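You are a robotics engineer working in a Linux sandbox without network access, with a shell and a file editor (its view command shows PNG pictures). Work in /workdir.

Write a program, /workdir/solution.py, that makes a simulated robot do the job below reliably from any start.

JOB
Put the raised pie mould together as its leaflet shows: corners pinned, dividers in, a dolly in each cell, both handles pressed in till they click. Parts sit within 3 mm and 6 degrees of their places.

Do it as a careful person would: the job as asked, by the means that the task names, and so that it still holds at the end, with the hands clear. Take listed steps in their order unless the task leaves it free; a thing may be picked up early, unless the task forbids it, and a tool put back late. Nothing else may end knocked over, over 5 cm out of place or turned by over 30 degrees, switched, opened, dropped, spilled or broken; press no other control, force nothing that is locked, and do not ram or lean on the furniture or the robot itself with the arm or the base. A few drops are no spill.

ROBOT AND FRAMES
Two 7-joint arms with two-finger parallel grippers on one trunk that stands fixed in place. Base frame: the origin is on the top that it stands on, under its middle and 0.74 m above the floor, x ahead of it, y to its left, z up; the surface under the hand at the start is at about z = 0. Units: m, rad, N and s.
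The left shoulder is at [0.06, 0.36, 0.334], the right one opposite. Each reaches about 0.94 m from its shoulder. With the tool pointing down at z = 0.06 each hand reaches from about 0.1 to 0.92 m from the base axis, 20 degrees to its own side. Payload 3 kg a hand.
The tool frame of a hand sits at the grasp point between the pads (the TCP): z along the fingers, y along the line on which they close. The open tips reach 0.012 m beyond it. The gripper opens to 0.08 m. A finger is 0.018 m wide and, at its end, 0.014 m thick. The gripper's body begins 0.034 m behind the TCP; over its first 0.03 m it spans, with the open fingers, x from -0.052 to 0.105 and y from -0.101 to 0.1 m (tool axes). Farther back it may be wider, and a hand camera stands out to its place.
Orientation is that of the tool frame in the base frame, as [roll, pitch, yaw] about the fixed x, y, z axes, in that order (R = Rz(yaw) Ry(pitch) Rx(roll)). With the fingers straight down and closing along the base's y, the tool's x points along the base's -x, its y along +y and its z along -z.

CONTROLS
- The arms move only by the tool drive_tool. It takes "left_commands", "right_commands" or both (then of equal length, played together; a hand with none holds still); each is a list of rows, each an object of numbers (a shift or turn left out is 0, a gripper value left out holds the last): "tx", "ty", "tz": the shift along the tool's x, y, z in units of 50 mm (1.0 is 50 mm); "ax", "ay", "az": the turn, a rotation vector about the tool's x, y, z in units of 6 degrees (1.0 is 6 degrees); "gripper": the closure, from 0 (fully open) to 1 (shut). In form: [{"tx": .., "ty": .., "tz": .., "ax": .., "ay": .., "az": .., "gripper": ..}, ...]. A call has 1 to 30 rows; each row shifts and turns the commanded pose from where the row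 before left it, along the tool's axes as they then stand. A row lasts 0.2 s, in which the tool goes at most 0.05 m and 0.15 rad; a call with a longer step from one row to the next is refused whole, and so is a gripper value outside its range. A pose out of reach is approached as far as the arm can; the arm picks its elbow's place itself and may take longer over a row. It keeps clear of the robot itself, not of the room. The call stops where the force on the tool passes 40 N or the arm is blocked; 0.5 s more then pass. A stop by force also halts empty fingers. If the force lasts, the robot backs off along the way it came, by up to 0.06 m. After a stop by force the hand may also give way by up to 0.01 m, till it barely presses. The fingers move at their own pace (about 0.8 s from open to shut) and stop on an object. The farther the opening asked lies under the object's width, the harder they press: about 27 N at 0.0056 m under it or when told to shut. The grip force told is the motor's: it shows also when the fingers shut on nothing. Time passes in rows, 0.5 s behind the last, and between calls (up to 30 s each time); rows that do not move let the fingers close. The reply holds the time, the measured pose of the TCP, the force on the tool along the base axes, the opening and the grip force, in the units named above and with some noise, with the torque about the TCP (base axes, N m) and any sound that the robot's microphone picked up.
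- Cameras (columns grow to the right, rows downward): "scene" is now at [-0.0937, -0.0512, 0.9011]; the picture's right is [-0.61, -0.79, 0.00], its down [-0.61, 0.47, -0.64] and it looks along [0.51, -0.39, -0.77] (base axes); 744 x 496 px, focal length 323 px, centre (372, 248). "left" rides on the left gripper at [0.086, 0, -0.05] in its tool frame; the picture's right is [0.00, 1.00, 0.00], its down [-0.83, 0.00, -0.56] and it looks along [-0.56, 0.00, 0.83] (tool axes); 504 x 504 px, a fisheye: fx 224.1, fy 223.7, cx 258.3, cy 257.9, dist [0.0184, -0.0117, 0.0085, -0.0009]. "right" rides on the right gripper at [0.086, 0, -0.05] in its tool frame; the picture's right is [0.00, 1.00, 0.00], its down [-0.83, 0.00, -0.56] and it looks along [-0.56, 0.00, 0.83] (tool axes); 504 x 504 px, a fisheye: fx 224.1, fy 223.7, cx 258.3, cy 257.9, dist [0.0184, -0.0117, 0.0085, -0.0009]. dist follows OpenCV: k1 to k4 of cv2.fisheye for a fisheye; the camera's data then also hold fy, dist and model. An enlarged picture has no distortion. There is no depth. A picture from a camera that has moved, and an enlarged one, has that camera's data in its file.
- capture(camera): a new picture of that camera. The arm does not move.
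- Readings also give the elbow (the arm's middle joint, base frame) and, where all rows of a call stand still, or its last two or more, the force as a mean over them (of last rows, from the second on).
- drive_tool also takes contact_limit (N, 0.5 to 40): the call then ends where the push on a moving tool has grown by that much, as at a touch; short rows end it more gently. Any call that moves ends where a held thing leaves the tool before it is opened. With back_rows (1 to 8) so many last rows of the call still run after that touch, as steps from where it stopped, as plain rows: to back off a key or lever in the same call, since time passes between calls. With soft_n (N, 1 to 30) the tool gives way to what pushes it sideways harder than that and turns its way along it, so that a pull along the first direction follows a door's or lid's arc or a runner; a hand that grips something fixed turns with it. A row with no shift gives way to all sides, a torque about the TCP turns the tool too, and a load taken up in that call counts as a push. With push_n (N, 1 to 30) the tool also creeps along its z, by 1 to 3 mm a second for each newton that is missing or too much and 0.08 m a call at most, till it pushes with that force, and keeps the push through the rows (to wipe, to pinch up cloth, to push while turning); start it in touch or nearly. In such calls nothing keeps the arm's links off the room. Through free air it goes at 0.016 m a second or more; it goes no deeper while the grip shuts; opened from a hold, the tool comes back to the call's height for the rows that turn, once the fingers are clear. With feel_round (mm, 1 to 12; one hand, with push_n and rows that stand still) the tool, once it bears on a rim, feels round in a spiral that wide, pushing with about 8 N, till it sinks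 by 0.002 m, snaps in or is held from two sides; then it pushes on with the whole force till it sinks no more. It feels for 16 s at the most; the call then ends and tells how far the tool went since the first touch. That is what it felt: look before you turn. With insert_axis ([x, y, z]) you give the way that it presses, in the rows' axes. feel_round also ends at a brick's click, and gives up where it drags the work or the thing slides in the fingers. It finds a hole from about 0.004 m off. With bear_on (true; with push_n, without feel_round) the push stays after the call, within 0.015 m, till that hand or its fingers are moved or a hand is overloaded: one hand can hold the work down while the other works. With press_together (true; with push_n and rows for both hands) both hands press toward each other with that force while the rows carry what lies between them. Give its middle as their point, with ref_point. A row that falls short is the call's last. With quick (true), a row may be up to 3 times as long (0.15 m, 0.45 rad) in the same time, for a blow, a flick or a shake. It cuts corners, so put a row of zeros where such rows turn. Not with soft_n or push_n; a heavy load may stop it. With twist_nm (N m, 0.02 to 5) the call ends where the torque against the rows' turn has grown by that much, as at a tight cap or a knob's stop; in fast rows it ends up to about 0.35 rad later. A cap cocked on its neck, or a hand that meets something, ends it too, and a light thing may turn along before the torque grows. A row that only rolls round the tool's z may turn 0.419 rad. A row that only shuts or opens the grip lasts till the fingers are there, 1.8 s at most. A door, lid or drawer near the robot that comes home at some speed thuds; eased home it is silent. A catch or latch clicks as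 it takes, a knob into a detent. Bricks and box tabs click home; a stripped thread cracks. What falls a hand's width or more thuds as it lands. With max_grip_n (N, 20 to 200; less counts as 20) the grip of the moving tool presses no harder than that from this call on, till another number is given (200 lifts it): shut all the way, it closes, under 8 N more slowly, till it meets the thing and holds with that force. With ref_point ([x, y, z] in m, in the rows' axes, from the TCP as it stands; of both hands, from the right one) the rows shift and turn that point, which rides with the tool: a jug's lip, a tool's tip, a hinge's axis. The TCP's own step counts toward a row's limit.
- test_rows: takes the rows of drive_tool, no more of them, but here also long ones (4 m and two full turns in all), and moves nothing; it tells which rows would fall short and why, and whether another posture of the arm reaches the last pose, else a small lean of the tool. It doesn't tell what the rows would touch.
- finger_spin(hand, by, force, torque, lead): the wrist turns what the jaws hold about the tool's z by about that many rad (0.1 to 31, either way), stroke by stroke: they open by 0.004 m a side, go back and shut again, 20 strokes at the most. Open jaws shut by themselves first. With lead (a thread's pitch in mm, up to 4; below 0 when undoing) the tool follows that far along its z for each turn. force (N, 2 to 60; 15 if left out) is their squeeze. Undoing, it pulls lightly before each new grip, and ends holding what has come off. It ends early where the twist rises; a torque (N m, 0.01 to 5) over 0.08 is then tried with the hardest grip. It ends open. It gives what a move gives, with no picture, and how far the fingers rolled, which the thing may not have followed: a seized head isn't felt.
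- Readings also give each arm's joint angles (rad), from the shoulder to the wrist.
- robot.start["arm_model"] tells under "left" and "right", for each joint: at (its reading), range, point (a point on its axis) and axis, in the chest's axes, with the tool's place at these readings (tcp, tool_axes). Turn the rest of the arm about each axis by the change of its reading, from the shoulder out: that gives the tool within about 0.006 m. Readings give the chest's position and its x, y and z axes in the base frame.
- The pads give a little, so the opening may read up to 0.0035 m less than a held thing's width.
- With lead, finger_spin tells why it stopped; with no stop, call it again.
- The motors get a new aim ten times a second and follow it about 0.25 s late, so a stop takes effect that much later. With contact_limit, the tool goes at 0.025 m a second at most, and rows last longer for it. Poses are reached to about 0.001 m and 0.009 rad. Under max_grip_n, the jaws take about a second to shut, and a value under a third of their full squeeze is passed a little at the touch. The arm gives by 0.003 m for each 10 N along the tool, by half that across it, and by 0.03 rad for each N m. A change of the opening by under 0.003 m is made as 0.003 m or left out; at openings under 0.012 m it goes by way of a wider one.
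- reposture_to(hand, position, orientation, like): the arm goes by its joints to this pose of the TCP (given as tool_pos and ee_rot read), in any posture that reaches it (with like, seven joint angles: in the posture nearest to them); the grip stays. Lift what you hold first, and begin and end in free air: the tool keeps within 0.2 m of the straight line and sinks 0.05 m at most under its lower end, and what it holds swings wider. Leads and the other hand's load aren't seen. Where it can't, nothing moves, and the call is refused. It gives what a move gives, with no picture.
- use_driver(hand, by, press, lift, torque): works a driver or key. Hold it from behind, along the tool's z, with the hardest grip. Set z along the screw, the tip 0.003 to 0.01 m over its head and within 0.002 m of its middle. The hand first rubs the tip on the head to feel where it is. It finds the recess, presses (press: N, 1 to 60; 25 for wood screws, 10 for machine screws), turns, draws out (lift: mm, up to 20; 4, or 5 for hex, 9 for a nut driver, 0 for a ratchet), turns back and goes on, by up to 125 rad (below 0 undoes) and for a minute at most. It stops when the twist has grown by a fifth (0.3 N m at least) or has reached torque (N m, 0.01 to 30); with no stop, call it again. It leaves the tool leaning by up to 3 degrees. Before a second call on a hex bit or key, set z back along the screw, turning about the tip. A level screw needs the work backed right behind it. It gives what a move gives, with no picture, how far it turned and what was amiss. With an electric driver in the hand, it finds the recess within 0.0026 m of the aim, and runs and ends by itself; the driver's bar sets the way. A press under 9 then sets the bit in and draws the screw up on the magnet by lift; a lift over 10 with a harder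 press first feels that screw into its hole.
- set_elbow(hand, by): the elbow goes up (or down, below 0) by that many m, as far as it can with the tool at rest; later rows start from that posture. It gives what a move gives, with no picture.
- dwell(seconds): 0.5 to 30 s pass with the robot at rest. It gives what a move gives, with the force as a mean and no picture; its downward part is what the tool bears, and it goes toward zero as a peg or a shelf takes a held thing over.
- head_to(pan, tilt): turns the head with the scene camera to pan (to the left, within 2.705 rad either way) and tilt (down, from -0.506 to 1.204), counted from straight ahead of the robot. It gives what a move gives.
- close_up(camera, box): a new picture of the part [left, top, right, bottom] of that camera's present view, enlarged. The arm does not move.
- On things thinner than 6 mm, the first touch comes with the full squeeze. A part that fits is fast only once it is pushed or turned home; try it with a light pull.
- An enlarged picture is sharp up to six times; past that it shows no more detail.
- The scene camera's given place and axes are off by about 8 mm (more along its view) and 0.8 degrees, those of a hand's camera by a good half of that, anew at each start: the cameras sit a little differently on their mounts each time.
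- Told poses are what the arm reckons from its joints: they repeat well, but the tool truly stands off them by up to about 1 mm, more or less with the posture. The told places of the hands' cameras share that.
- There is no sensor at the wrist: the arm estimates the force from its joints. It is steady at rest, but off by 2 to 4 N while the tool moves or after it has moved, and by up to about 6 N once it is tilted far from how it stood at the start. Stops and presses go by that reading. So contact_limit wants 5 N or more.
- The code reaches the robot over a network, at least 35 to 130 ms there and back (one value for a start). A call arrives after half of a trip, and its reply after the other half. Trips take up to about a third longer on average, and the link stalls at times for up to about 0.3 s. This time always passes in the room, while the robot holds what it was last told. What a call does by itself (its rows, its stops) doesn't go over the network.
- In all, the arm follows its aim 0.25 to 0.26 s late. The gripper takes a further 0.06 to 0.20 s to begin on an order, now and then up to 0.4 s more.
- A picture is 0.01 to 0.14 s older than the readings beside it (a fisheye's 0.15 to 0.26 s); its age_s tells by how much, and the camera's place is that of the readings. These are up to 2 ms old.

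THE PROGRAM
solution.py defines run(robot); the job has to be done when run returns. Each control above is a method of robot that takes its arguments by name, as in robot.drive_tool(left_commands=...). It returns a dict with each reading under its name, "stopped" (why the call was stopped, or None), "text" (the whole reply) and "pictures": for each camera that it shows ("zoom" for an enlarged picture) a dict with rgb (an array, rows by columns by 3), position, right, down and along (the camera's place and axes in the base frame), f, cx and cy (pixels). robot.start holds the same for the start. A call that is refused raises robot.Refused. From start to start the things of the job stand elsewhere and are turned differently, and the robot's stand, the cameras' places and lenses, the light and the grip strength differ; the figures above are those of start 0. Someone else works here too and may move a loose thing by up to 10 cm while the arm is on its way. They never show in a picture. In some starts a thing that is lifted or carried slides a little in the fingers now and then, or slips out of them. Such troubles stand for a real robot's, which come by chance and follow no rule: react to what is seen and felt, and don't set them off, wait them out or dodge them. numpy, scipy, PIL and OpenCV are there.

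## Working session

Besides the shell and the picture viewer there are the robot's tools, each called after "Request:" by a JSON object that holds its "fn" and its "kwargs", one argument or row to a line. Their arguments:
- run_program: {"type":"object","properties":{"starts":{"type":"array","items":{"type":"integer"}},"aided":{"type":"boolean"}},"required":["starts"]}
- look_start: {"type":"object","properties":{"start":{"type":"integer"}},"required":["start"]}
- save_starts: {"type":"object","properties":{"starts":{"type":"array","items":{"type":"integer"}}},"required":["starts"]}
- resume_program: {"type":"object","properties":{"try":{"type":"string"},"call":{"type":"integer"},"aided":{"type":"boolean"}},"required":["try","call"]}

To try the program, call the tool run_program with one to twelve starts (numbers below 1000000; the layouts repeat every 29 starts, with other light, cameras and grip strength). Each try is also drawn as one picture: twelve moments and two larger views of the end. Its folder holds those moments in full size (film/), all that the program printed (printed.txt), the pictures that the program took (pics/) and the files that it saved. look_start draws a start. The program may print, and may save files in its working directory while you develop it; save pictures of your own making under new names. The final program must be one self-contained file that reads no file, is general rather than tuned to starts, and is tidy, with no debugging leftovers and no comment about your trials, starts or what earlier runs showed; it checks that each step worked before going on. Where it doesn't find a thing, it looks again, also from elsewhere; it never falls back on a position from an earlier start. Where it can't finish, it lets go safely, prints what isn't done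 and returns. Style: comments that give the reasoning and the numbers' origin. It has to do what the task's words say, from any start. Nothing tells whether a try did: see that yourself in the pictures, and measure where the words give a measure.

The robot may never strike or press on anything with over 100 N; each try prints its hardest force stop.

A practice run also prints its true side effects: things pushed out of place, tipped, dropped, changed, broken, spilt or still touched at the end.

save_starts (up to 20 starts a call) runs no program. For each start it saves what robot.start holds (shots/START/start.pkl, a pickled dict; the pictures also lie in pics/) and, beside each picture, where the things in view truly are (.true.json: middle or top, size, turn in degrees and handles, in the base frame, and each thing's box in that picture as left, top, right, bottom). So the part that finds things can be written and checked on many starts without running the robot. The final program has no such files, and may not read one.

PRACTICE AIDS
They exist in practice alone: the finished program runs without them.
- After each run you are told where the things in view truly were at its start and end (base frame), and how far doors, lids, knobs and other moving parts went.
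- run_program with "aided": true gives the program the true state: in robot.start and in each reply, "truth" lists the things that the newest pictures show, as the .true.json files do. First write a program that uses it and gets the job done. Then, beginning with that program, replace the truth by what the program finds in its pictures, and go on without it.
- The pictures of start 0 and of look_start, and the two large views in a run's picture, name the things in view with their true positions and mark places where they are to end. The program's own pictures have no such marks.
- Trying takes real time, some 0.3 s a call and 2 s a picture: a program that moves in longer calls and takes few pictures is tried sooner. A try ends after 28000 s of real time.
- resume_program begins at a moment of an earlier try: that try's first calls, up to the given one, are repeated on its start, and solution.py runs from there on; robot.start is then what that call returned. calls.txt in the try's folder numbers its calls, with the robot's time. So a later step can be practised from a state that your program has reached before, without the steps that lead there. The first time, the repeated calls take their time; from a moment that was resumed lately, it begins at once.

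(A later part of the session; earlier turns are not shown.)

```bash
cd /workdir && cat src/h_robot.py src/i_job.py
```

```text
# ----------------------------------------------------------------------- arm's drive

def told_camera(picture):
    T = pose(picture["position"])
    u, _, v = np.linalg.svd(np.stack([picture[k] for k in ("right", "down", "along")], 1))
    T[:3, :3] = u @ v
    return T


class Arm(Linkage):
    """One arm with its gripper and its camera."""

    def __init__(self, robot, name):
        super().__init__(name)
        self.robot, self.clicks = robot, 0
        self.read(robot.start)
        self.aim = self.tool  # rows count from the pose last commanded, not from the one reached
        self.lens = View(robot.start["pictures"][name], None)
        self.told_mount = inv(self.tool) @ told_camera(self.lens.data)
        self.mount = self.told_mount

    @property
    def pose(self):
        """Lets the hand be the holder of a thing."""
        return self.tool

    def read(self, reply):
        position, angles, self.q, self.gap, self.force = (
            np.array(reply[f"{self.name}_{key}"], float)
            for key in ("tool_pos", "ee_rot", "joint angles", "finger_gap", "wrist_force"))
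        self.tool = pose(position, Rotation.from_euler("xyz", angles).as_rotvec())
        self.clicks += bool(re.search("heard:.*(snap|click)", reply["text"]))
        note('HEARD', re.search("heard:.*", reply["text"])[0], reply['time']) if 'heard:' in reply['text'] else 0
        _state['time'] = reply['time']  #dev

    def call(self, control, aim, **arguments):
        """Make one move; True unless something stopped it."""
        reply = control(**arguments)
        self.read(reply)
        self.aim = self.tool if reply["stopped"] else aim
        note('STOP', reply['stopped'][:150], self.force, self.gap) if reply['stopped'] and 'as was asked' not in reply['stopped'] else 0
        return not reply["stopped"]

    def drive(self, rows, aim, **options):
        return self.call(self.robot.drive_tool, aim, **{f"{self.name}_commands": rows}, **options)

    def line(self, *poses, step=0.02, **options):
        """Go straight from pose to pose, by at most step metres a row; True unless stopped."""
        rows = []
        for before, T in zip((self.aim, *poses), poses):
            change = inv(before) @ T
            shift, turn = change[:3, 3], turn_of(change)
            count = min(int(max(norm(shift) / step, norm(turn) / 0.1)) + 1, 30 // len(poses))
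            for i in range(count):
                row = np.r_[shift @ pose(turn=turn * i / count)[:3, :3] / 0.05, turn / np.radians(6)]
                rows.append(dict(zip(("tx", "ty", "tz", "ax", "ay", "az"), (row / count).tolist())))
        return self.drive(rows, poses[-1], **options)

    def open_to(self, gap):
        self.drive([{"gripper": float(np.clip(1 - gap / 0.08, 0, 1))}], self.aim)

    def go(self, q, splits=3):
        """Go to a posture by the joints; a move that swings too wide for one call is halved."""
        T = self.chain(q)[8]
        angles = Rotation.from_matrix(T[:3, :3]).as_euler("xyz")
        try:
            free = self.call(self.robot.reposture_to, T, hand=self.name, position=T[:3, 3].tolist(),
                             orientation=angles.tolist(), like=q.tolist())
        except self.robot.Refused as refusal:
            note('refused', str(refusal)[:30], self.q, q)
            if splits:
                self.go((self.q + q) / 2, splits - 1)
                return self.go(q, splits - 1)
            free = self.line(T)  # so short a piece is as good as straight
        if not free:
            raise Trouble("the arm was stopped on its way")
        note('off posture', self.q - q) if abs(self.q - q).max() > .12 else 0

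    def look(self, at=None):
        """A picture of the hand camera: all of it, or enlarged round the given points."""
        if at is None:
            picture = self.robot.capture(camera=self.name)["pictures"][self.name]
        else:
            uv = self.lens.pixels(apply(inv(self.tool @ self.mount), at))
            # The palm fills the picture from row 430 down.
            low, high = np.clip(uv.min(0) - 15, 40, 350), np.clip(uv.max(0) + 15, 120, (464, 425))
            if max(high - low) > 330:  # an enlargement that wide is coarser than the fisheye
                return self.look()
            reply = self.robot.close_up(camera=self.name, box=np.r_[low, high].round().tolist())
            picture = reply["pictures"]["zoom"]
        hand = [(shape, inv(self.mount) @ T) for shape, T in hand_shapes(self.gap)[:3]]
        view = View(picture, told_camera(picture) @ inv(self.told_mount) @ self.mount, hand)
        keep(self, view)
        return view
# ------------------------------------------------------------------------------- job

# How far a fit may stray: (x, y, z in mm, turns in mrad).
IN_SLOT = (1, 1, 0.5, 25, 25, 20)
STEADY = (0.7, 0.7, 0.5, 2, 2, 5)
IN_HAND = (1.2, 0.4, 0.8, 20, 20, 15)  # along the tool's axes
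SLID = (7, 0.4, 7, 20, 200, 15)        # the pads leave a part free only in their own plane

TOUCH = 8  # N; the force reading wanders by up to 4 N in a move
# The slots' bevels take in a part from 1.3 mm off; each new attempt aims a little elsewhere.
NUDGES = np.array([(0, 0), (0, 0), (1, 0), (-1, 0), (0, 1), (0, -1)]) * 1.2 * MM


class Job:
    def __init__(self, robot):
        self.arm, idle = Arm(robot, "right"), Arm(robot, "left")
        self.arm.other, idle.other = idle, self.arm
        self.scene = Scene()
        _state['scene'] = self.scene  #dev
        self.over = None     # the pose from which the hand last came down
        self.lost = None     # a part that is not where it should be
        self.unlatched = []  # handles in their slots that have not clicked
        self.bar = SURE      # support below which a thing counts as moved

    @property
    def held(self):
        return next(iter(self.scene.riders(self.arm)), None)

    # ---- getting about

    def room(self):
        load = (self.held.shape, self.held.local) if self.held else None
        return Room(self.scene, self.arm, self.arm.gap, self.held, load)

    def travel(self, q):
        self.over = None
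        for posture in Route(self.room(), self.arm.q, q).find():
            self.arm.go(posture)
        self.over = self.arm.aim

    def visit(self, poses):
        """Go to the handiest of some poses of the tool; False if the arm reaches none."""
        room = self.room()
        q = np.vstack([self.arm.postures(T) for T in poses])
        if len(q):
            cost = strain(room, q) + 0.2 * norm(q - self.arm.q) + abs(q[:, 2])
            cost[room.for_hand(self.arm.chain(q)[:, 8]) < 0.02] = np.inf
            if np.isfinite(cost.min()):
                self.travel(q[cost.argmin()])
                return True
        return False

    def approach(self, T):
        """Go down to T: quickly above the tallest things, then feeling the way."""
        arm = self.arm
        quick = backed(T, max(0.108 - self.room().hand.lowest(T[None])[0], 0.004))
        free = quick[2, 3] > arm.aim[2, 3] - 0.015 or arm.line(quick)
        if not (free and arm.line(T, contact_limit=TOUCH)):
            raise Trouble("the hand met something on its way down")
        if apart(arm.tool, T) > 0.004:
            raise Trouble("the arm fell short")

    def lower(self, T, point, close):
        """Go down to T so that a point of the tool ends close to its line; False at a touch.

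        The joints' friction leaves a miss that hardly changes while the way stays the same.
        So the hand steps aside first, and always arrives from above.
        """
        arm, aim = self.arm, T
        for _ in range(4):
            lag = (apply(arm.aim, point) - apply(arm.tool, point))[:2]
            aim = flat(*0.6 * (lag - (aim - T)[:2, 3])) @ aim
            above = backed(aim, max(apart(arm.aim, aim), 0.006))
            if not arm.line(above, aim, contact_limit=TOUCH):
                return False
            miss = apply(T, point) - apply(arm.tool, point)
            note('      miss', (miss * 1000).round(1), 'lag', (lag * 1000).round(1), (turn_of(inv(T) @ arm.tool) * 1000).round(), arm.force)
            if norm(miss) > 0.005:
                raise Trouble("the arm fell short")
            if norm(miss[:2]) < close:
                break
        return True

    def rise(self):
        """Go back up to the height from which the hand came."""
        arm = self.arm
        if self.over is not None and self.over[2, 3] > arm.aim[2, 3] + 0.002:
            steep = (backed(arm.aim, 1) - arm.aim)[2, 3]
            if not arm.line(backed(arm.aim, (self.over - arm.aim)[2, 3] / steep)):
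                self.check_grip()
                raise Trouble("the hand was stopped on its way up")

    # ---- looking

    def calibrate(self, fingers, views, spread):
        """Fit the camera's place on the hand to pictures of the fingers and of the base."""
        arm, base = self.arm, self.scene.base
        sights = [(fingers, shape, lambda x, T=inv(arm.mount) @ T: inv(moved(x)) @ T, [])
                  for shape, T in hand_shapes(arm.gap)[:2]]
        for view in views:
            sights.append((view, BASE, lambda x, T=inv(view.camera) @ base.pose:
                           inv(moved(x)) @ T @ flat(*x[6:]), self.scene.screens(view, base)))
        fit = Fit(sights, np.r_[spread, 3, 3, 0.7, 10] * 0.001)
        # Every picture has to agree: the base may have been moved between two of them.
        agreed = [Fit([(view, shape, lambda x, T=place(fit.x): T, screens)], [1]).support
                  for view, shape, place, screens in sights]
        note('calibrate', (fit.x * 1000).round(1), fit.support, np.round(agreed, 2))
        if min(agreed[2:], default=1) < self.bar:
            raise Trouble("the pictures of the base do not agree")
        arm.mount = arm.mount @ moved(fit.x)
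        base.put(on_table(base.pose @ flat(*fit.x[6:])), None)

    def overview(self, again):
        """Whole pictures from above the table; the second time from other sides."""
        views = []
        for y in (-0.42, -0.18, 0.08) if not again else (0.0, -0.3, -0.46, -0.7):
            views += self.picture_from_above(y, again)
        return views

    def picture_from_above(self, y, again=False):
        # 0.34 m up the hand is above the leaflets, and the camera sees the table's whole depth.
        poses = [flat(0.42, y, 0.34) @ hand_down(PI, 0.3)]
        if again:
            poses = [flat(x, y, 0.28) @ hand_down(yaw, 0.4)
                     for x in (0.3, 0.38) for yaw in (-PI / 2, 0, PI / 2)]
        return [self.arm.look()] if self.visit(poses) else []

    def survey(self):
        """Find whatever is not known yet, or no longer where it was."""
        scene, views = self.scene, []
        for again in (False, True):
            views += self.overview(again)
            if scene.side is UNSEEN:
                scene.side = TopView(views).table_side() or UNSEEN
            if scene.side is not UNSEEN and scene.side < -0.73 and not again:
                views += self.picture_from_above(-0.6)
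            missing = self.find_all(TopView(views, self.held))
            if not missing and scene.side is not UNSEEN:
                return
        raise Trouble(f"the {missing or 'edge of the table'} is not to be seen")

    def find_all(self, top):
        """Bring the scene up to date from a top view; returns the name of what is missing."""
        scene = self.scene
        for thing in scene.things[:]:
            if not thing.holder and not thing.astray and thing is not self.lost:
                fit = scene.measure_on_table(thing, top.nearest(thing.pose))
                if fit.support > (SURE if thing.shape is not LEAFLET else 0):
                    thing.put(on_table(fit.pose), None)
                elif not scene.find(thing, top, True):
                    return thing.name
        while self.unseen:
            thing, kit = self.unseen[0]
            group = [thing] + [Thing(kind.name, kind.shape, T, thing, kind) for kind, T in kit]
            scene.things += group
            if not scene.find(thing, top, False):
                del scene.things[-len(group):]
                if thing.shape is not LEAFLET or not scene.things:  # the other kit's may be far off
                    return thing.name
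            elif thing.shape is LEAFLET:  # it leans on the back wall
                scene.back = min(scene.back, thing.corners()[:, 0].max())
            elif thing is scene.rack:     # the last of this kit towards the other one
                scene.left = thing.corners()[:, 1].max() + 0.02
            del self.unseen[0]
        if self.lost and not self.seek(self.lost, top):
            return self.lost.name
        self.lost = None
        return None

    def seek(self, part, top):
        """Find a part that has left the fingers: in a slot, in its place or on the table."""
        scene = self.scene
        spots = [(scene.base, T) for T in scene.open_places(part.kind)]
        spots += [spot for spot in free_spots(scene, part) if spot[0]]
        fits, last = [], part.pose
        for holder, T in spots:
            part.put(holder.pose @ T, None)
            fits.append((scene.measure(part, top.nearest(part.pose), IN_SLOT).support, holder, T))
        support, holder, T = max(fits, key=lambda row: row[0])
        if support > SURE:
            part.put(holder.pose @ T, holder)
            return True
        part.put(on_table(last), None)
        return part.kind is DOLLY and scene.find(part, top, True)

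    def prepare(self):
        """Park the left arm, find the kit and measure where the hand's camera sits."""
        arm, idle, scene = self.arm, self.arm.other, self.scene
        if abs(idle.q - REST).max() > 0.3:
            for q in np.r_[idle.q[0], -0.3, 0, 2.1, 0, 1.3, idle.q[6]], REST:  # draw in, then swing
                for posture in Route(Room(scene, idle, idle.gap), idle.q, q).find():
                    idle.go(posture)
        arm.open_to(0.04)
        self.picture_from_above(-0.42)
        fingers = arm.look(np.vstack([apply(arm.tool @ T, shape.points)
                                      for shape, T in hand_shapes(arm.gap)[:2]]))
        self.calibrate(fingers, [], (4, 4, 10, 8, 8, 8))
        self.survey()
        views = []
        for yaw in (PI / 2, PI, 1.5 * PI):
            x, y = scene.base.pose[:2, 3]
            if self.visit([flat(x + dx, y + dy, 0.17) @ hand_down(yaw, 0.3)
                           for dx in (0, 0.05, 0.1) for dy in (-0.05, 0, 0.05)]):
                views.append(arm.look(scene.base.corners()))
        self.calibrate(fingers, views, (1, 1, 1, 8, 8, 8))

    def locate(self, thing):
        """Measure anew, from above, where a thing stands on the table; returns the picture."""
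        view = self.arm.look(np.vstack([t.corners() for t in (thing, self.held) if t]))
        self.check_grip(view)
        if not thing.astray:
            thing.put(on_table(thing.pose), None)
        fit = self.scene.measure_on_table(thing, [view])
        if fit.support < self.bar:  # what stands in it has some play
            fit = self.scene.measure_on_table(thing, [view], alone=True)
        if fit.support < self.bar:
            raise Trouble(f"the {thing.name} is not where it was")
        thing.put(fit.pose, None)
        return view

    def check_grip(self, view=None):
        """Make sure that a held part is still there, and see how it sits in the fingers."""
        arm, part = self.arm, self.held
        if part and arm.gap < 0.5 * part.width:
            raise Trouble(f"the {part.name} has slipped out of the fingers")
        if part and view:
            fit, slid = (self.scene.measure(part, [view], s, arm.tool) for s in (IN_HAND, SLID))
            part.put((slid if slid.support > fit.support + 0.07 else fit).pose, arm)

    # ---- moving a part

    def grasp(self, plan):
        """Shut the fingers on a part."""
        arm, scene, part = self.arm, self.scene, plan.part
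        arm.open_to(plan.width + TAKE_PLAY)
        self.travel(plan.over_part)
        self.locate(part.holder or part)

        def grip():  # the pads set upright a part that leans in its slot
            return (part.pose if part.astray else upright(part.pose, plan.grip[2, 3])) @ plan.grip

        self.approach(backed(grip(), 0.028))
        view = arm.look(part.corners())
        fit = (scene.measure(part, [view], IN_SLOT) if part.holder
               else scene.measure_on_table(part, [view]))
        if fit.support < self.bar - (0.15 if part.holder else 0.05):
            raise Trouble(f"the {part.name} is not under the fingers")
        slot = part.local
        part.put(fit.pose, part.holder)
        T, part.local = grip(), slot if part.holder else part.local
        if not self.lower(T, np.zeros(3), 0.0012):
            raise Trouble(f"the fingers met something at the {part.name}")
        arm.open_to(0)
        note('   gap', arm.gap, arm.force)
        if not -0.0035 < arm.gap - plan.width < 0.003 or arm.gap < 0.0015:
            raise Trouble(f"the fingers shut to {arm.gap / MM:.1f} mm on the {part.name}")
        return T

    def take(self, plan):
        arm, part = self.arm, plan.part
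        T = self.grasp(plan)
        miss = (inv(arm.tool) @ T)[:3, 3] * [1, 0, 1]  # the pads draw the part to their middle
        part.put(arm.tool @ pose(miss) @ inv(plan.grip), arm)
        part.width, part.astray = plan.width, False
        if not arm.line(backed(arm.aim, 0.028), contact_limit=25):  # a pin stands 26 mm deep
            raise Trouble(f"the {part.name} did not come out freely")
        self.rise()
        self.check_grip()

    def insert(self, plan, nudge):
        """Lower the held part into its place; returns how far above it the part came to rest."""
        arm, scene, part, holder = self.arm, self.scene, plan.part, plan.holder

        def goal(above):
            return pose_of(holder) @ plan.place @ flat(*nudge, above) @ inv(part.local)

        def height():
            self.check_grip()
            return (part.pose - pose_of(holder) @ plan.place)[2, 3]

        gates = part.kind.gates if holder else [0.008]
        above = self.locate(holder) if holder else None
        self.approach(goal(gates[0] + 0.009))
        view = arm.look(np.vstack([part.corners(), part.corners() - [0, 0, height()]]))
        self.check_grip(view)
        if holder:  # by its own edges: what stands in it has half a millimetre of play
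            holder.put(scene.measure(holder, [above, view], STEADY, alone=True).pose, None)
        if all(self.lower(goal(gate + 0.002), part.local[:3, 3], 0.0007) for gate in gates):
            arm.line(raised(arm.aim, -gates[-1] - 0.0025), contact_limit=TOUCH)
            # Part way in, a push takes it off the bevel; a divider would wedge between the walls.
            if 0.0015 < height() < gates[-1] - 0.003 and part.kind is not DIVIDER:
                note('   binds', height())
                arm.line(raised(arm.aim, -height() - 0.002), contact_limit=2 * TOUCH)
        note('   seat', (inv(pose_of(holder) @ plan.place) @ part.pose)[:3, 3] * 1000, arm.force)
        return height()

    def press(self):
        """Push down by 2 mm (7 N) at a time till a handle clicks; a catch takes up to 25 N."""
        arm, before = self.arm, self.arm.clicks
        for _ in range(9):
            if arm.clicks > before or arm.force[2] > 30 or not arm.line(raised(arm.aim, -0.002)):
                break
            note('   press', arm.tool[2, 3], arm.force, arm.clicks)
        arm.line(arm.tool)
        return arm.clicks > before

    def let_go(self, width):
        self.arm.open_to(width + PUT_PLAY)
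        if not self.arm.line(backed(self.arm.aim, 0.03), step=0.008):
            raise Trouble("the fingers caught on something")

    def put(self, plan):
        arm, scene, part = self.arm, self.scene, plan.part
        self.travel(plan.over_place)
        clicks, in_base = arm.clicks, plan.holder is scene.base
        for nudge in NUDGES:
            height = self.insert(plan, nudge)
            # Two thirds down its grooves, a divider slides home best by itself.
            if height < (0.02 if part.kind is DIVIDER and in_base else 0.003):
                break
            arm.line(raised(arm.aim, 0.01), contact_limit=25)
            self.rise()
        else:
            raise Trouble(f"the {part.name} stops {height / MM:.0f} mm above its place")
        part.home = not (part.kind is HANDLE and in_base) or arm.clicks > clicks or self.press()
        part.put(pose_of(plan.holder) @ plan.place, plan.holder)
        self.let_go(plan.width)
        fit = scene.measure(part, [arm.look(part.corners())], IN_SLOT)
        seen = fit.support > 0.3 and norm(fit.x[:3]) < 0.003 and norm(fit.x[3:]) < np.radians(6)
        if in_base and not (seen and part.home and height < 0.003):
            if abs(self.press_on_top(part)) > 0.0025:
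                self.lost = part
                raise Trouble(f"the {part.name} does not sit in its place")
        self.rise()

    def press_on_top(self, part):
        """Press a part down with the shut fingertips; returns how far too high it stands."""
        arm = self.arm
        arm.open_to(0)
        edges = apply(arm.aim, np.array([(-8.9, 0, 10.3), (8.9, 0, 10.3)]) * MM)
        top = apply(part.pose, part.shape.bounds()[1] * [0, 0, 1])
        T = pose(top - edges[edges[:, 2].argmin()]) @ arm.aim
        arm.line(raised(T, (arm.aim - T)[2, 3]), raised(T, -0.005), contact_limit=TOUCH)
        part.home = part.home or self.press()
        note('   patted', (arm.tool - T)[2, 3], arm.force)
        return (arm.tool - T)[2, 3]

    def tow(self, plan):
        """Drag the base by a part that stands in it."""
        arm, base = self.arm, self.scene.base
        self.grasp(plan)
        start, end = on_table(base.pose), inv(base.pose) @ plan.place
        held = inv(start) @ arm.aim
        path = tow_path(start, np.r_[end[:2, 3], 0, yaw_of(end)])
        free = arm.line(*[T @ held for T in path], contact_limit=20)
        note('   towed', arm.force, arm.gap, arm.tool[:3, 3] - arm.aim[:3, 3])
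        arm.line(arm.tool)
        base.put(on_table(arm.tool @ inv(held)), None)
        self.let_go(plan.width)
        self.rise()
        self.locate(base)
        if not free:
            raise Trouble("the base did not slide freely")

    # ---- the whole

    def recover(self, trouble):
        """Get the hand clear after a step that went wrong, and look at the table anew."""
        print(f"Starting a step again: {trouble}.")
        note('TROUBLE', trouble)
        arm, part = self.arm, self.held
        arm.line(arm.aim)
        if part and arm.gap < 0.5 * part.width:
            part.put(part.pose, None)
            self.lost = part
        elif not part:
            arm.open_to(arm.gap + PUT_PLAY)
        self.rise()
        self.survey()

    def persist(self, step):
        """Do a step; after trouble look again and repeat it, with less trust in the first look."""
        self.bar = SURE
        for attempt in range(5):
            try:
                if attempt:
                    self.recover(trouble)
                return step()
            except (Trouble, self.arm.robot.Refused) as error:
                trouble, self.bar = error, max(self.bar - 0.06, 0.3)
        raise Trouble(trouble)

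    def move_part(self, kind):
        if not self.scene.loose(kind):
            return None
        plan = plan_next(self.scene, self.arm, kind)
        if not plan:
            raise Trouble(f"the hand has no way to move a {kind.name}")
        note('MOVE', kind.name, plan.holder and plan.holder.name, plan.place[:2, 3], 'cost %.1f lean %.2f' % (plan.cost, np.arcsin(plan.grip[2, 0])), plan.over_part.round(1), plan.over_place.round(1), 't', _state['time'])
        if not self.held:
            self.take(plan)
        self.put(plan)
        return plan.part

    def make_room(self, part):
        plan = plan_tow(self.scene, self.arm, part)
        if plan:
            self.tow(plan)

    def assemble(self):
        scene = self.scene
        self.unseen = [(Thing("leaflet", LEAFLET, np.eye(4)), []) for _ in range(2)]
        self.unseen += [(scene.base, []), (scene.rack, IN_RACK), (scene.block, IN_BLOCK)]
        self.unseen += [(Thing(DOLLY.name, DOLLY.shape, np.eye(4), None, DOLLY), []) for _ in range(3)]
        self.persist(self.prepare)
        for kind in ORDER:
            while scene.loose(kind):
                part = self.persist(lambda: self.move_part(kind))
                if kind in (SHORT, LONG, HANDLE) and len(scene.loose(kind)) == 1 and part and part.holder is scene.base:
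                    self.persist(lambda: self.make_room(part))
        self.picture_from_above(-0.3)


def run(robot):
    Job(robot).assemble()
```

```bash
cd /workdir; cat tools/dev.py tools/devhooks.py tools/build.py tools/ed.py; cat exp/b1.py; cat /tmp/k.py
```

```text
import pickle,sys,time
import glob
note=print
for f in sorted(glob.glob('/workdir/src/*.py')): exec(compile(open(f).read(),f,'exec'))
np.set_printoptions(precision=3,suppress=True,linewidth=200)
def told(p):
    T=np.eye(4);R=np.stack([p['right'],p['down'],p['along']],1);u,_,v=np.linalg.svd(R);T[:3,:3]=u@v;T[:3,3]=p['position'];return T
def tool(r,h):
    T=np.eye(4);T[:3,:3]=Rotation.from_euler('xyz',r[h+'_ee_rot']).as_matrix();T[:3,3]=r[h+'_tool_pos'];return T
def six(x): return pose(x[:3],x[3:6])
def draw(view,items,sc=2,txt=''):
    im=cv2.resize((255*(view.rgb/255.)**.75).astype(np.uint8),None,fx=sc,fy=sc,interpolation=cv2.INTER_CUBIC)
    for k,(shape,T,scr) in enumerate(items):
        for u in seen_edges(view,shape,T,scr)[1]:
            x,y=np.rint((u+.5)*sc-.5).astype(int); im[y,x]=[(0,255,0),(255,0,255),(0,255,255),(255,255,0)][k%4]
    cv2.putText(im,txt,(3,14),0,.45,(255,255,0))
    return im
def sheet(ims,cols,f='/workdir/view/a.png'):
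    h=max(i.shape[0] for i in ims);w=max(i.shape[1] for i in ims)
    ims=[np.pad(i,((0,h-i.shape[0]),(0,w-i.shape[1]),(0,0))) for i in ims]
    while len(ims)%cols: ims.append(ims[0]*0)
    cv2.imwrite(f,np.vstack([np.hstack(ims[i:i+cols]) for i in range(0,len(ims),cols)])[...,::-1])
def dimfit(make,dims,sig,sights,spread,x0=None,its=(4,3,2,1.5,1,1)):
    "sights: (view, place(x), screens); joint fit of dims (dict, mm) and x"
    keys=list(sig);x=np.zeros(len(spread)) if x0 is None else x0.copy();d0=dict(dims);dims=dict(dims)
    for gate in its:
        sh=make(**dims);alt=[make(**{**dims,k:dims[k]+1e-4}) for k in keys];A=[];r=[];w=[]
        for view,place,scr in sights:
            T=place(x);eye=inv(T)[:3,3];con=lambda s:s.points+s.radius[:,None]*unit(np.cross(s.along,s.points-eye))
            P,uv,run=seen_edges(view,sh,T,scr)
            if not len(P): continue
            from scipy.spatial import cKDTree
            idx=cKDTree(con(sh)).query(P)[1];n=run[:,::-1]*[-1,1]
            J=[((view.pixels(apply(place(x+d),P))-uv)*n).sum(1)/1e-6 for d in 1e-6*np.eye(len(x))]+[((view.pixels(apply(T,con(s)[idx]))-uv)*n).sum(1)/1e-4 if len(s.points)==len(sh.points) else 0*idx for s in alt]
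            c=edge_strength(view,uv,run,np.full(len(P),10.),81);l,m,rr=c[:,:-2],c[:,1:-1],c[:,2:]
            wh=(np.arange(1,80)-40+np.clip((rr-l)/np.maximum(2*(2*m-l-rr),1e-9),-1,1))/4
            near=((m>l)&(m>=rr))*m*m/(m*m+.035**2)*np.exp(-.5*(wh/gate)**2);k=near.argmax(1);i=np.arange(len(P))
            A.append(np.stack(J,1));r.append(wh[i,k]);w.append(near[i,k])
        A,r,w=map(np.concatenate,(A,r,w));pr=np.r_[spread,[sig[k] for k in keys]]**-2.
        H=(A.T*w)@A+np.diag(pr);s=np.linalg.solve(H,(A.T*w)@r-pr*np.r_[x,[dims[k]-d0[k] for k in keys]])
        x+=s[:len(x)]
        for k,v in zip(keys,s[len(x):]): dims[k]+=v
    print('support %.2f rms %.2f'%(w.mean(),np.sqrt((w*r*r).sum()/w.sum())),' '.join('%s=%.2f(%.2f)'%(k,dims[k],e) for k,e in zip(keys,np.sqrt(np.diag(np.linalg.inv(H)))[len(x):])))
    return dims,x
sys.path.insert(0,'/workdir/tools')
from plot import truth
def tpose(t): return flat(*t['centre'][:2],t['foot_top_z'][0],np.radians(t['yaw']))
def calview(p,run):
    M,Mn=pickle.load(open('/workdir/exp/mount.pkl','rb'))[run,p['hand']];return View(p,told(p)@inv(Mn)@M)
keep=lambda *a:None
SH={'leaflet':LEAFLET,'base':BASE,'rack':RACK,'block':BLOCK,**{k.name:k.shape for k in ORDER}};KD={k.name:k for k in ORDER}
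def shots(run):
    return pickle.load(open(sorted(glob.glob(f'/workdir/runs/*{run}/shots.pkl'))[-1],'rb'))
def sview(s):
    return View({**s['data'],'rgb':cv2.imdecode(s['png'],1)},s['camera'],[(sh,inv(s['mount'])@T) for sh,T in hand_shapes(s['gap'])[:3]])
def sscene(s):
    sc=Scene();sc.things=[Thing(n,SH[n],T,None,KD.get(n)) for n,T,h in s['things']]
    for t,(n,T,h) in zip(sc.things,s['things']):
        t.held=h=='right'
        if h and h!='right': t.put(T,next(o for o in sc.things if o.name==h))
    if s['room']: sc.side,sc.back,sc.left=s['room']
    return sc
def overlay(v,sc,scale=1.5,txt=''):
    it=[(t.shape,inv(v.camera)@t.pose) for t in sc.things]
    return draw(v,[(*a,v.hand+[b for b in it if b is not a]) for a in it],scale,txt)
import pickle,time,traceback
np.set_printoptions(precision=3,suppress=True,linewidth=250)
_log=[];_shots=[];_state={}
def note(*a):
    with open('log.txt','a') as f: print('[%d]'%len(_shots),*a,file=f)
def keep(arm,view):
    sc=_state.get('scene')
    _shots.append(dict(data={k:v for k,v in view.data.items() if k!='rgb'},png=cv2.imencode('.png',view.rgb)[1],camera=view.camera,mount=arm.mount,told_mount=arm.told_mount,gap=arm.gap,q=arm.q,tool=arm.tool,
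        things=[(t.name,t.pose,t.holder.name if t.holder else None) for t in sc.things] if sc else [],room=(sc.side,getattr(sc,'back',None),getattr(sc,'left',None)) if sc else None))
def hook(*a): pass
def save(): pickle.dump(_shots,open('shots.pkl','wb'))
if 'run' in globals():
    _run=run
    def run(robot):
        t=time.process_time()
        try: _run(robot)
        except Exception: print(traceback.format_exc()[-700:])
        note('cpu',time.process_time()-t);save()
"""build.py dev|final [extra.py]: concatenates src/*.py into solution.py"""
import sys,glob,re
mode=sys.argv[1]
s=''.join(open(f).read().strip('\n')+'\n\n\n' for f in sorted(glob.glob('/workdir/src/*.py'))).rstrip('\n')+'\n'
if mode=='final':
    s='\n'.join(l for l in s.split('\n') if not re.match(r'\s*(note|keep)\(',l) and not l.endswith('#dev'))
else:
    s+='\n\n'+open('/workdir/tools/devhooks.py').read()
    for f in sys.argv[2:]: s+='\n\n'+open(f).read()
compile(s,'solution.py','exec')
open('/workdir/solution.py','w').write(s)
def sub(f,*pairs):
    f='/workdir/src/'+f if '/' not in f else f
    s=open(f).read()
    for a,b in zip(pairs[::2],pairs[1::2]):
        assert s.count(a)==1,(f,a,s.count(a))
        s=s.replace(a,b)
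    open(f,'w').write(s)
def between(f,a,b,new):
    f='/workdir/src/'+f;s=open(f).read();assert s.count(a)==1,(a,s.count(a));i=s.index(a);j=s.index(b,i) if b else len(s)
    open(f,'w').write(s[:i]+new+s[j:])
# bundle: true mount per run from board edges
exec(open('/workdir/tools/dev.py').read())
note=lambda *a:None
def info(fit):
    J,reach,c,run=fit.gather(0);l,m,r=c[:,:-2],c[:,1:-1],c[:,2:]
    merit=((m>l)&(m>=r))*m**2/(m**2+.035**2);tap=np.arange(1,40)-20+np.clip((r-l)/np.maximum(2*(2*m-l-r),1e-9),-1,1)
    wh=tap*reach[:,None]/20;near=merit*np.exp(-.5*wh**2);k=near.argmax(1);i=np.arange(len(J));w=near[i,k]
    return (J.T*w)@J,(J.T*w)@wh[i,k]
def ad(T):
    return np.stack([np.r_[(D:=inv(T)@moved(d)@T)[:3,3],turn_of(D)]/1e-6 for d in 1e-6*np.eye(6)],1)
def bundle(run):
    S=shots(run);M=S[-1]['mount'];obs=[];P0={}
    for n,s in enumerate(S):
        if n<6 or len(s['things'])<10 or n+1==len(S): continue
        s=dict(s,camera=s['camera']@inv(s['mount'])@M,mount=M);v=sview(s);sc=sscene(s)
        for t in sc.things:
            if t.name in('base','rack','block') and apart(t.pose,v.camera)<.36:
                T=inv(v.camera)@on_table(t.pose);scr=sc.screens(v,t)
                if len(seen_edges(v,t.shape,T,scr)[0])<150: continue
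                f=Fit([(v,t.shape,lambda x:T@moved(x),scr)],np.r_[1.5,1.5,1.5,6,6,6]*.001)
                if f.support<.6: continue
                key=next((k for k in P0 if k[0]==t.name and apart(P0[k],t.pose)<.003 and t.name!='base'),(t.name,n if t.name!='base' else 0))
                P0.setdefault(key,on_table(t.pose))
                if apart(P0[key],t.pose)>.003: continue
                T=T@moved(f.x);f.sights=[(v,t.shape,lambda x:T@moved(x),scr)];f.x*=0;H,g=info(f)
                obs.append((n,key,v.camera,T,H,g,v.fisheye))
    keys=list(P0);views=sorted({o[0] for o in obs});N=6*(1+len(keys)+len(views))
    sig=np.r_[[.01]*3,[.03]*3,np.tile([.01,.01,.0005,.0005,.0005,.03],len(keys)),np.tile([.0006]*3+[.002]*3,len(views))]
    A=np.diag(sig**-2.);b=np.zeros(N)
    for n,key,C,T,H,g,_ in obs:
        D=inv(C@T)@P0[key];e=np.r_[D[:3,3],turn_of(D)];J=np.zeros((6,N))
        J[:,:6]=-ad(T);k=6+6*keys.index(key);J[:,k:k+6]=np.eye(6);k=6+6*len(keys)+6*views.index(n);J[:,k:k+6]=-ad(M@T)
        A+=J.T@H@J;b+=J.T@(g-H@e)
    x=np.linalg.solve(A,b);sd=np.sqrt(np.diag(np.linalg.inv(A)))
    V=x[6+6*len(keys):].reshape(-1,6)
    print(run,len(views),'mount err',(x[:6]*1000).round(1),'sd',(sd[:6]*1000).round(1),'view rms',(V.std(0)*1000).round(1),flush=True)
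    return M@moved(x[:6])
if __name__=='__main__':
    for run in sys.argv[1:]: pickle.dump(bundle(run),open(glob.glob(f'/workdir/runs/*{run}')[-1]+'/mount.pkl','wb'))
exec(open('/workdir/tools/dev.py').read())
ims=[]
for run in ('016_start40','016_start81','016_start55','016_start37'):
    s=shots(run)[1]
    try: M=pickle.load(open(f'/workdir/runs/{run}/mount.pkl','rb'))
    except: M=s['told_mount']
    v=sview(s);ims.append(draw(v,[(sh,inv(M)@T,[]) for sh,T in hand_shapes(s['gap'])[:2]],2.2,run));print(s['gap'],v.rgb.shape,v.data['f'])
sheet(ims,1)
```

```bash
cd /workdir && export OMP_NUM_THREADS=1 && sed -i 's/,2.2,run)/,1.6,run)/; s/sheet(ims,1)/sheet(ims,2)/' /tmp/k.py && python3 /tmp/k.py && python3 -c "
import cv2;print(cv2.imread('view/a.png').shape)"; df -h /workdir | tail -1; ls runs | tail -30
```

```text
0.0399 (504, 504, 3) 302.6
0.04 (504, 504, 3) 302.6
0.04 (504, 504, 3) 301.5
0.0399 (504, 504, 3) 302.6
(1612, 1612, 3)
/dev/vda        252G  3.1G   79G   4% /
008_start30
008_start31
008_start32
008_start33
009_start24
010_start28
010_start4
011_start4
012_start4
013_start4
014_start34
014_start38
014_start41
014_start52
015_start34
015_start38
015_start41
015_start52
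016_start37
016_start40
016_start42
016_start43
016_start46
016_start48
016_start49
016_start50
016_start53
016_start55
016_start67
016_start81
```

View /workdir/view/a.png

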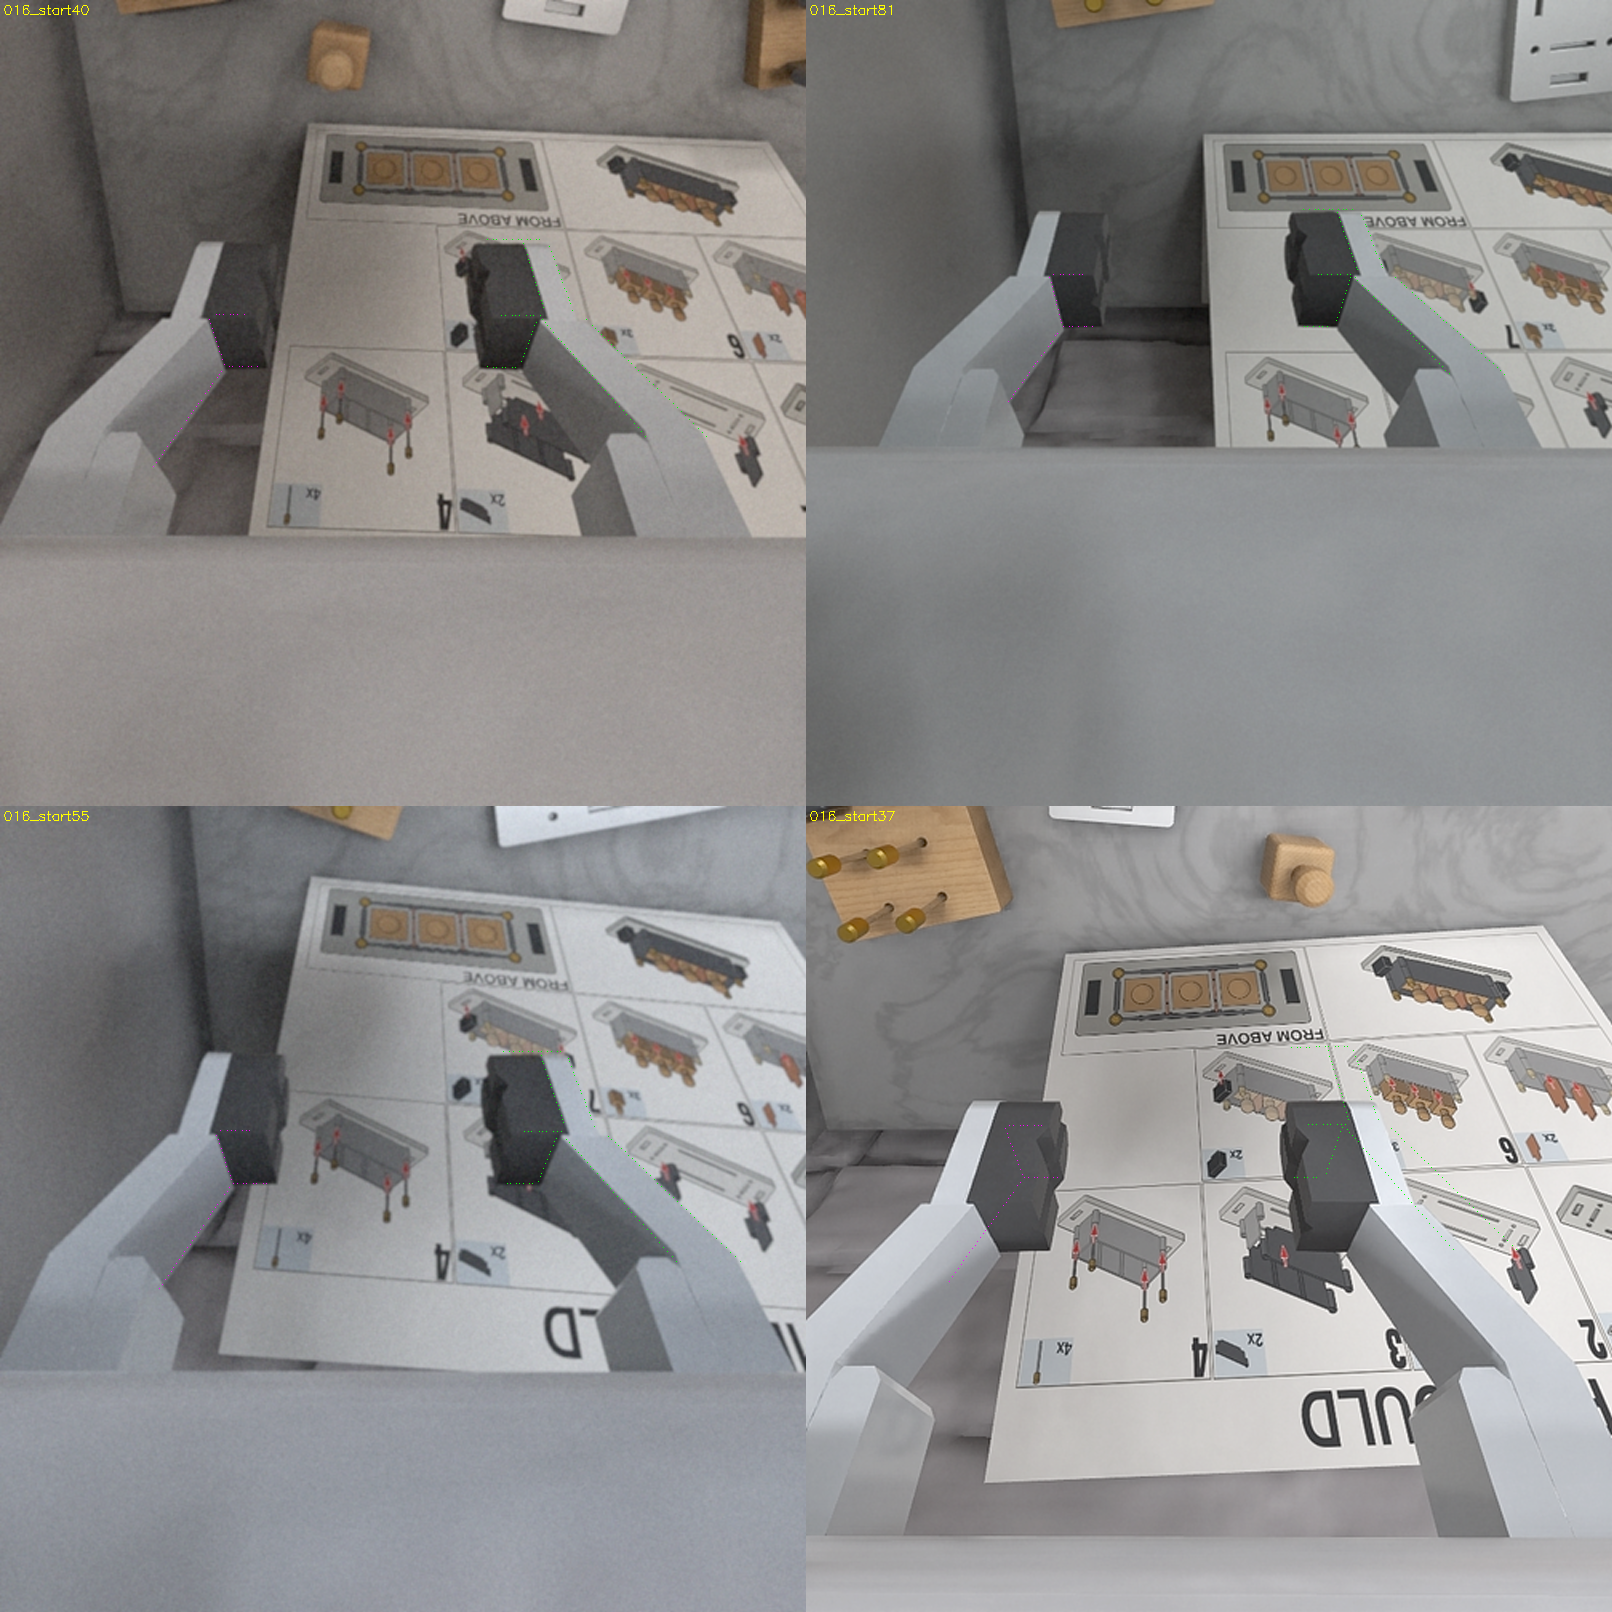

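```bash
cd /workdir && ls runs/016_start40 runs/016_start40/pics | head -30; cat runs/016_start40/pics/000_right.json; python3 -c "
import cv2,numpy as np
ims=[cv2.resize(cv2.imread(f'runs/016_start{s}/pics/000_right.png'),None,fx=1.5,fy=1.5) for s in (40,81,55,37)]
cv2.imwrite('view/a.png',np.vstack([np.hstack(ims[:2]),np.hstack(ims[2:])]))"
```

```text
runs/016_start40:
calls.txt
film
film.png
log.txt
mount.pkl
pics
printed.txt
shots.pkl
solution.py

runs/016_start40/pics:
000_left.json
000_left.png
000_right.json
000_right.png
000_scene.json
000_scene.png
006_right.json
006_right.png
007_zoom.json
007_zoom.png
009_right.json
009_right.png
011_right.json
011_right.png
013_right.json
013_right.png
017_zoom.json
017_zoom.png
{"position": [0.3152, -0.4481, 0.3235], "right": [0.002, 1.0, 0.0003], "down": [0.8261, -0.0018, 0.5637], "along": [0.5637, -0.001, -0.8261], "f": 224.1, "cx": 258.3, "cy": 257.9, "fy": 223.7, "dist": [0.0184, -0.0117, 0.0085, -0.0009], "model": "fisheye", "age_s": 0.217}
```

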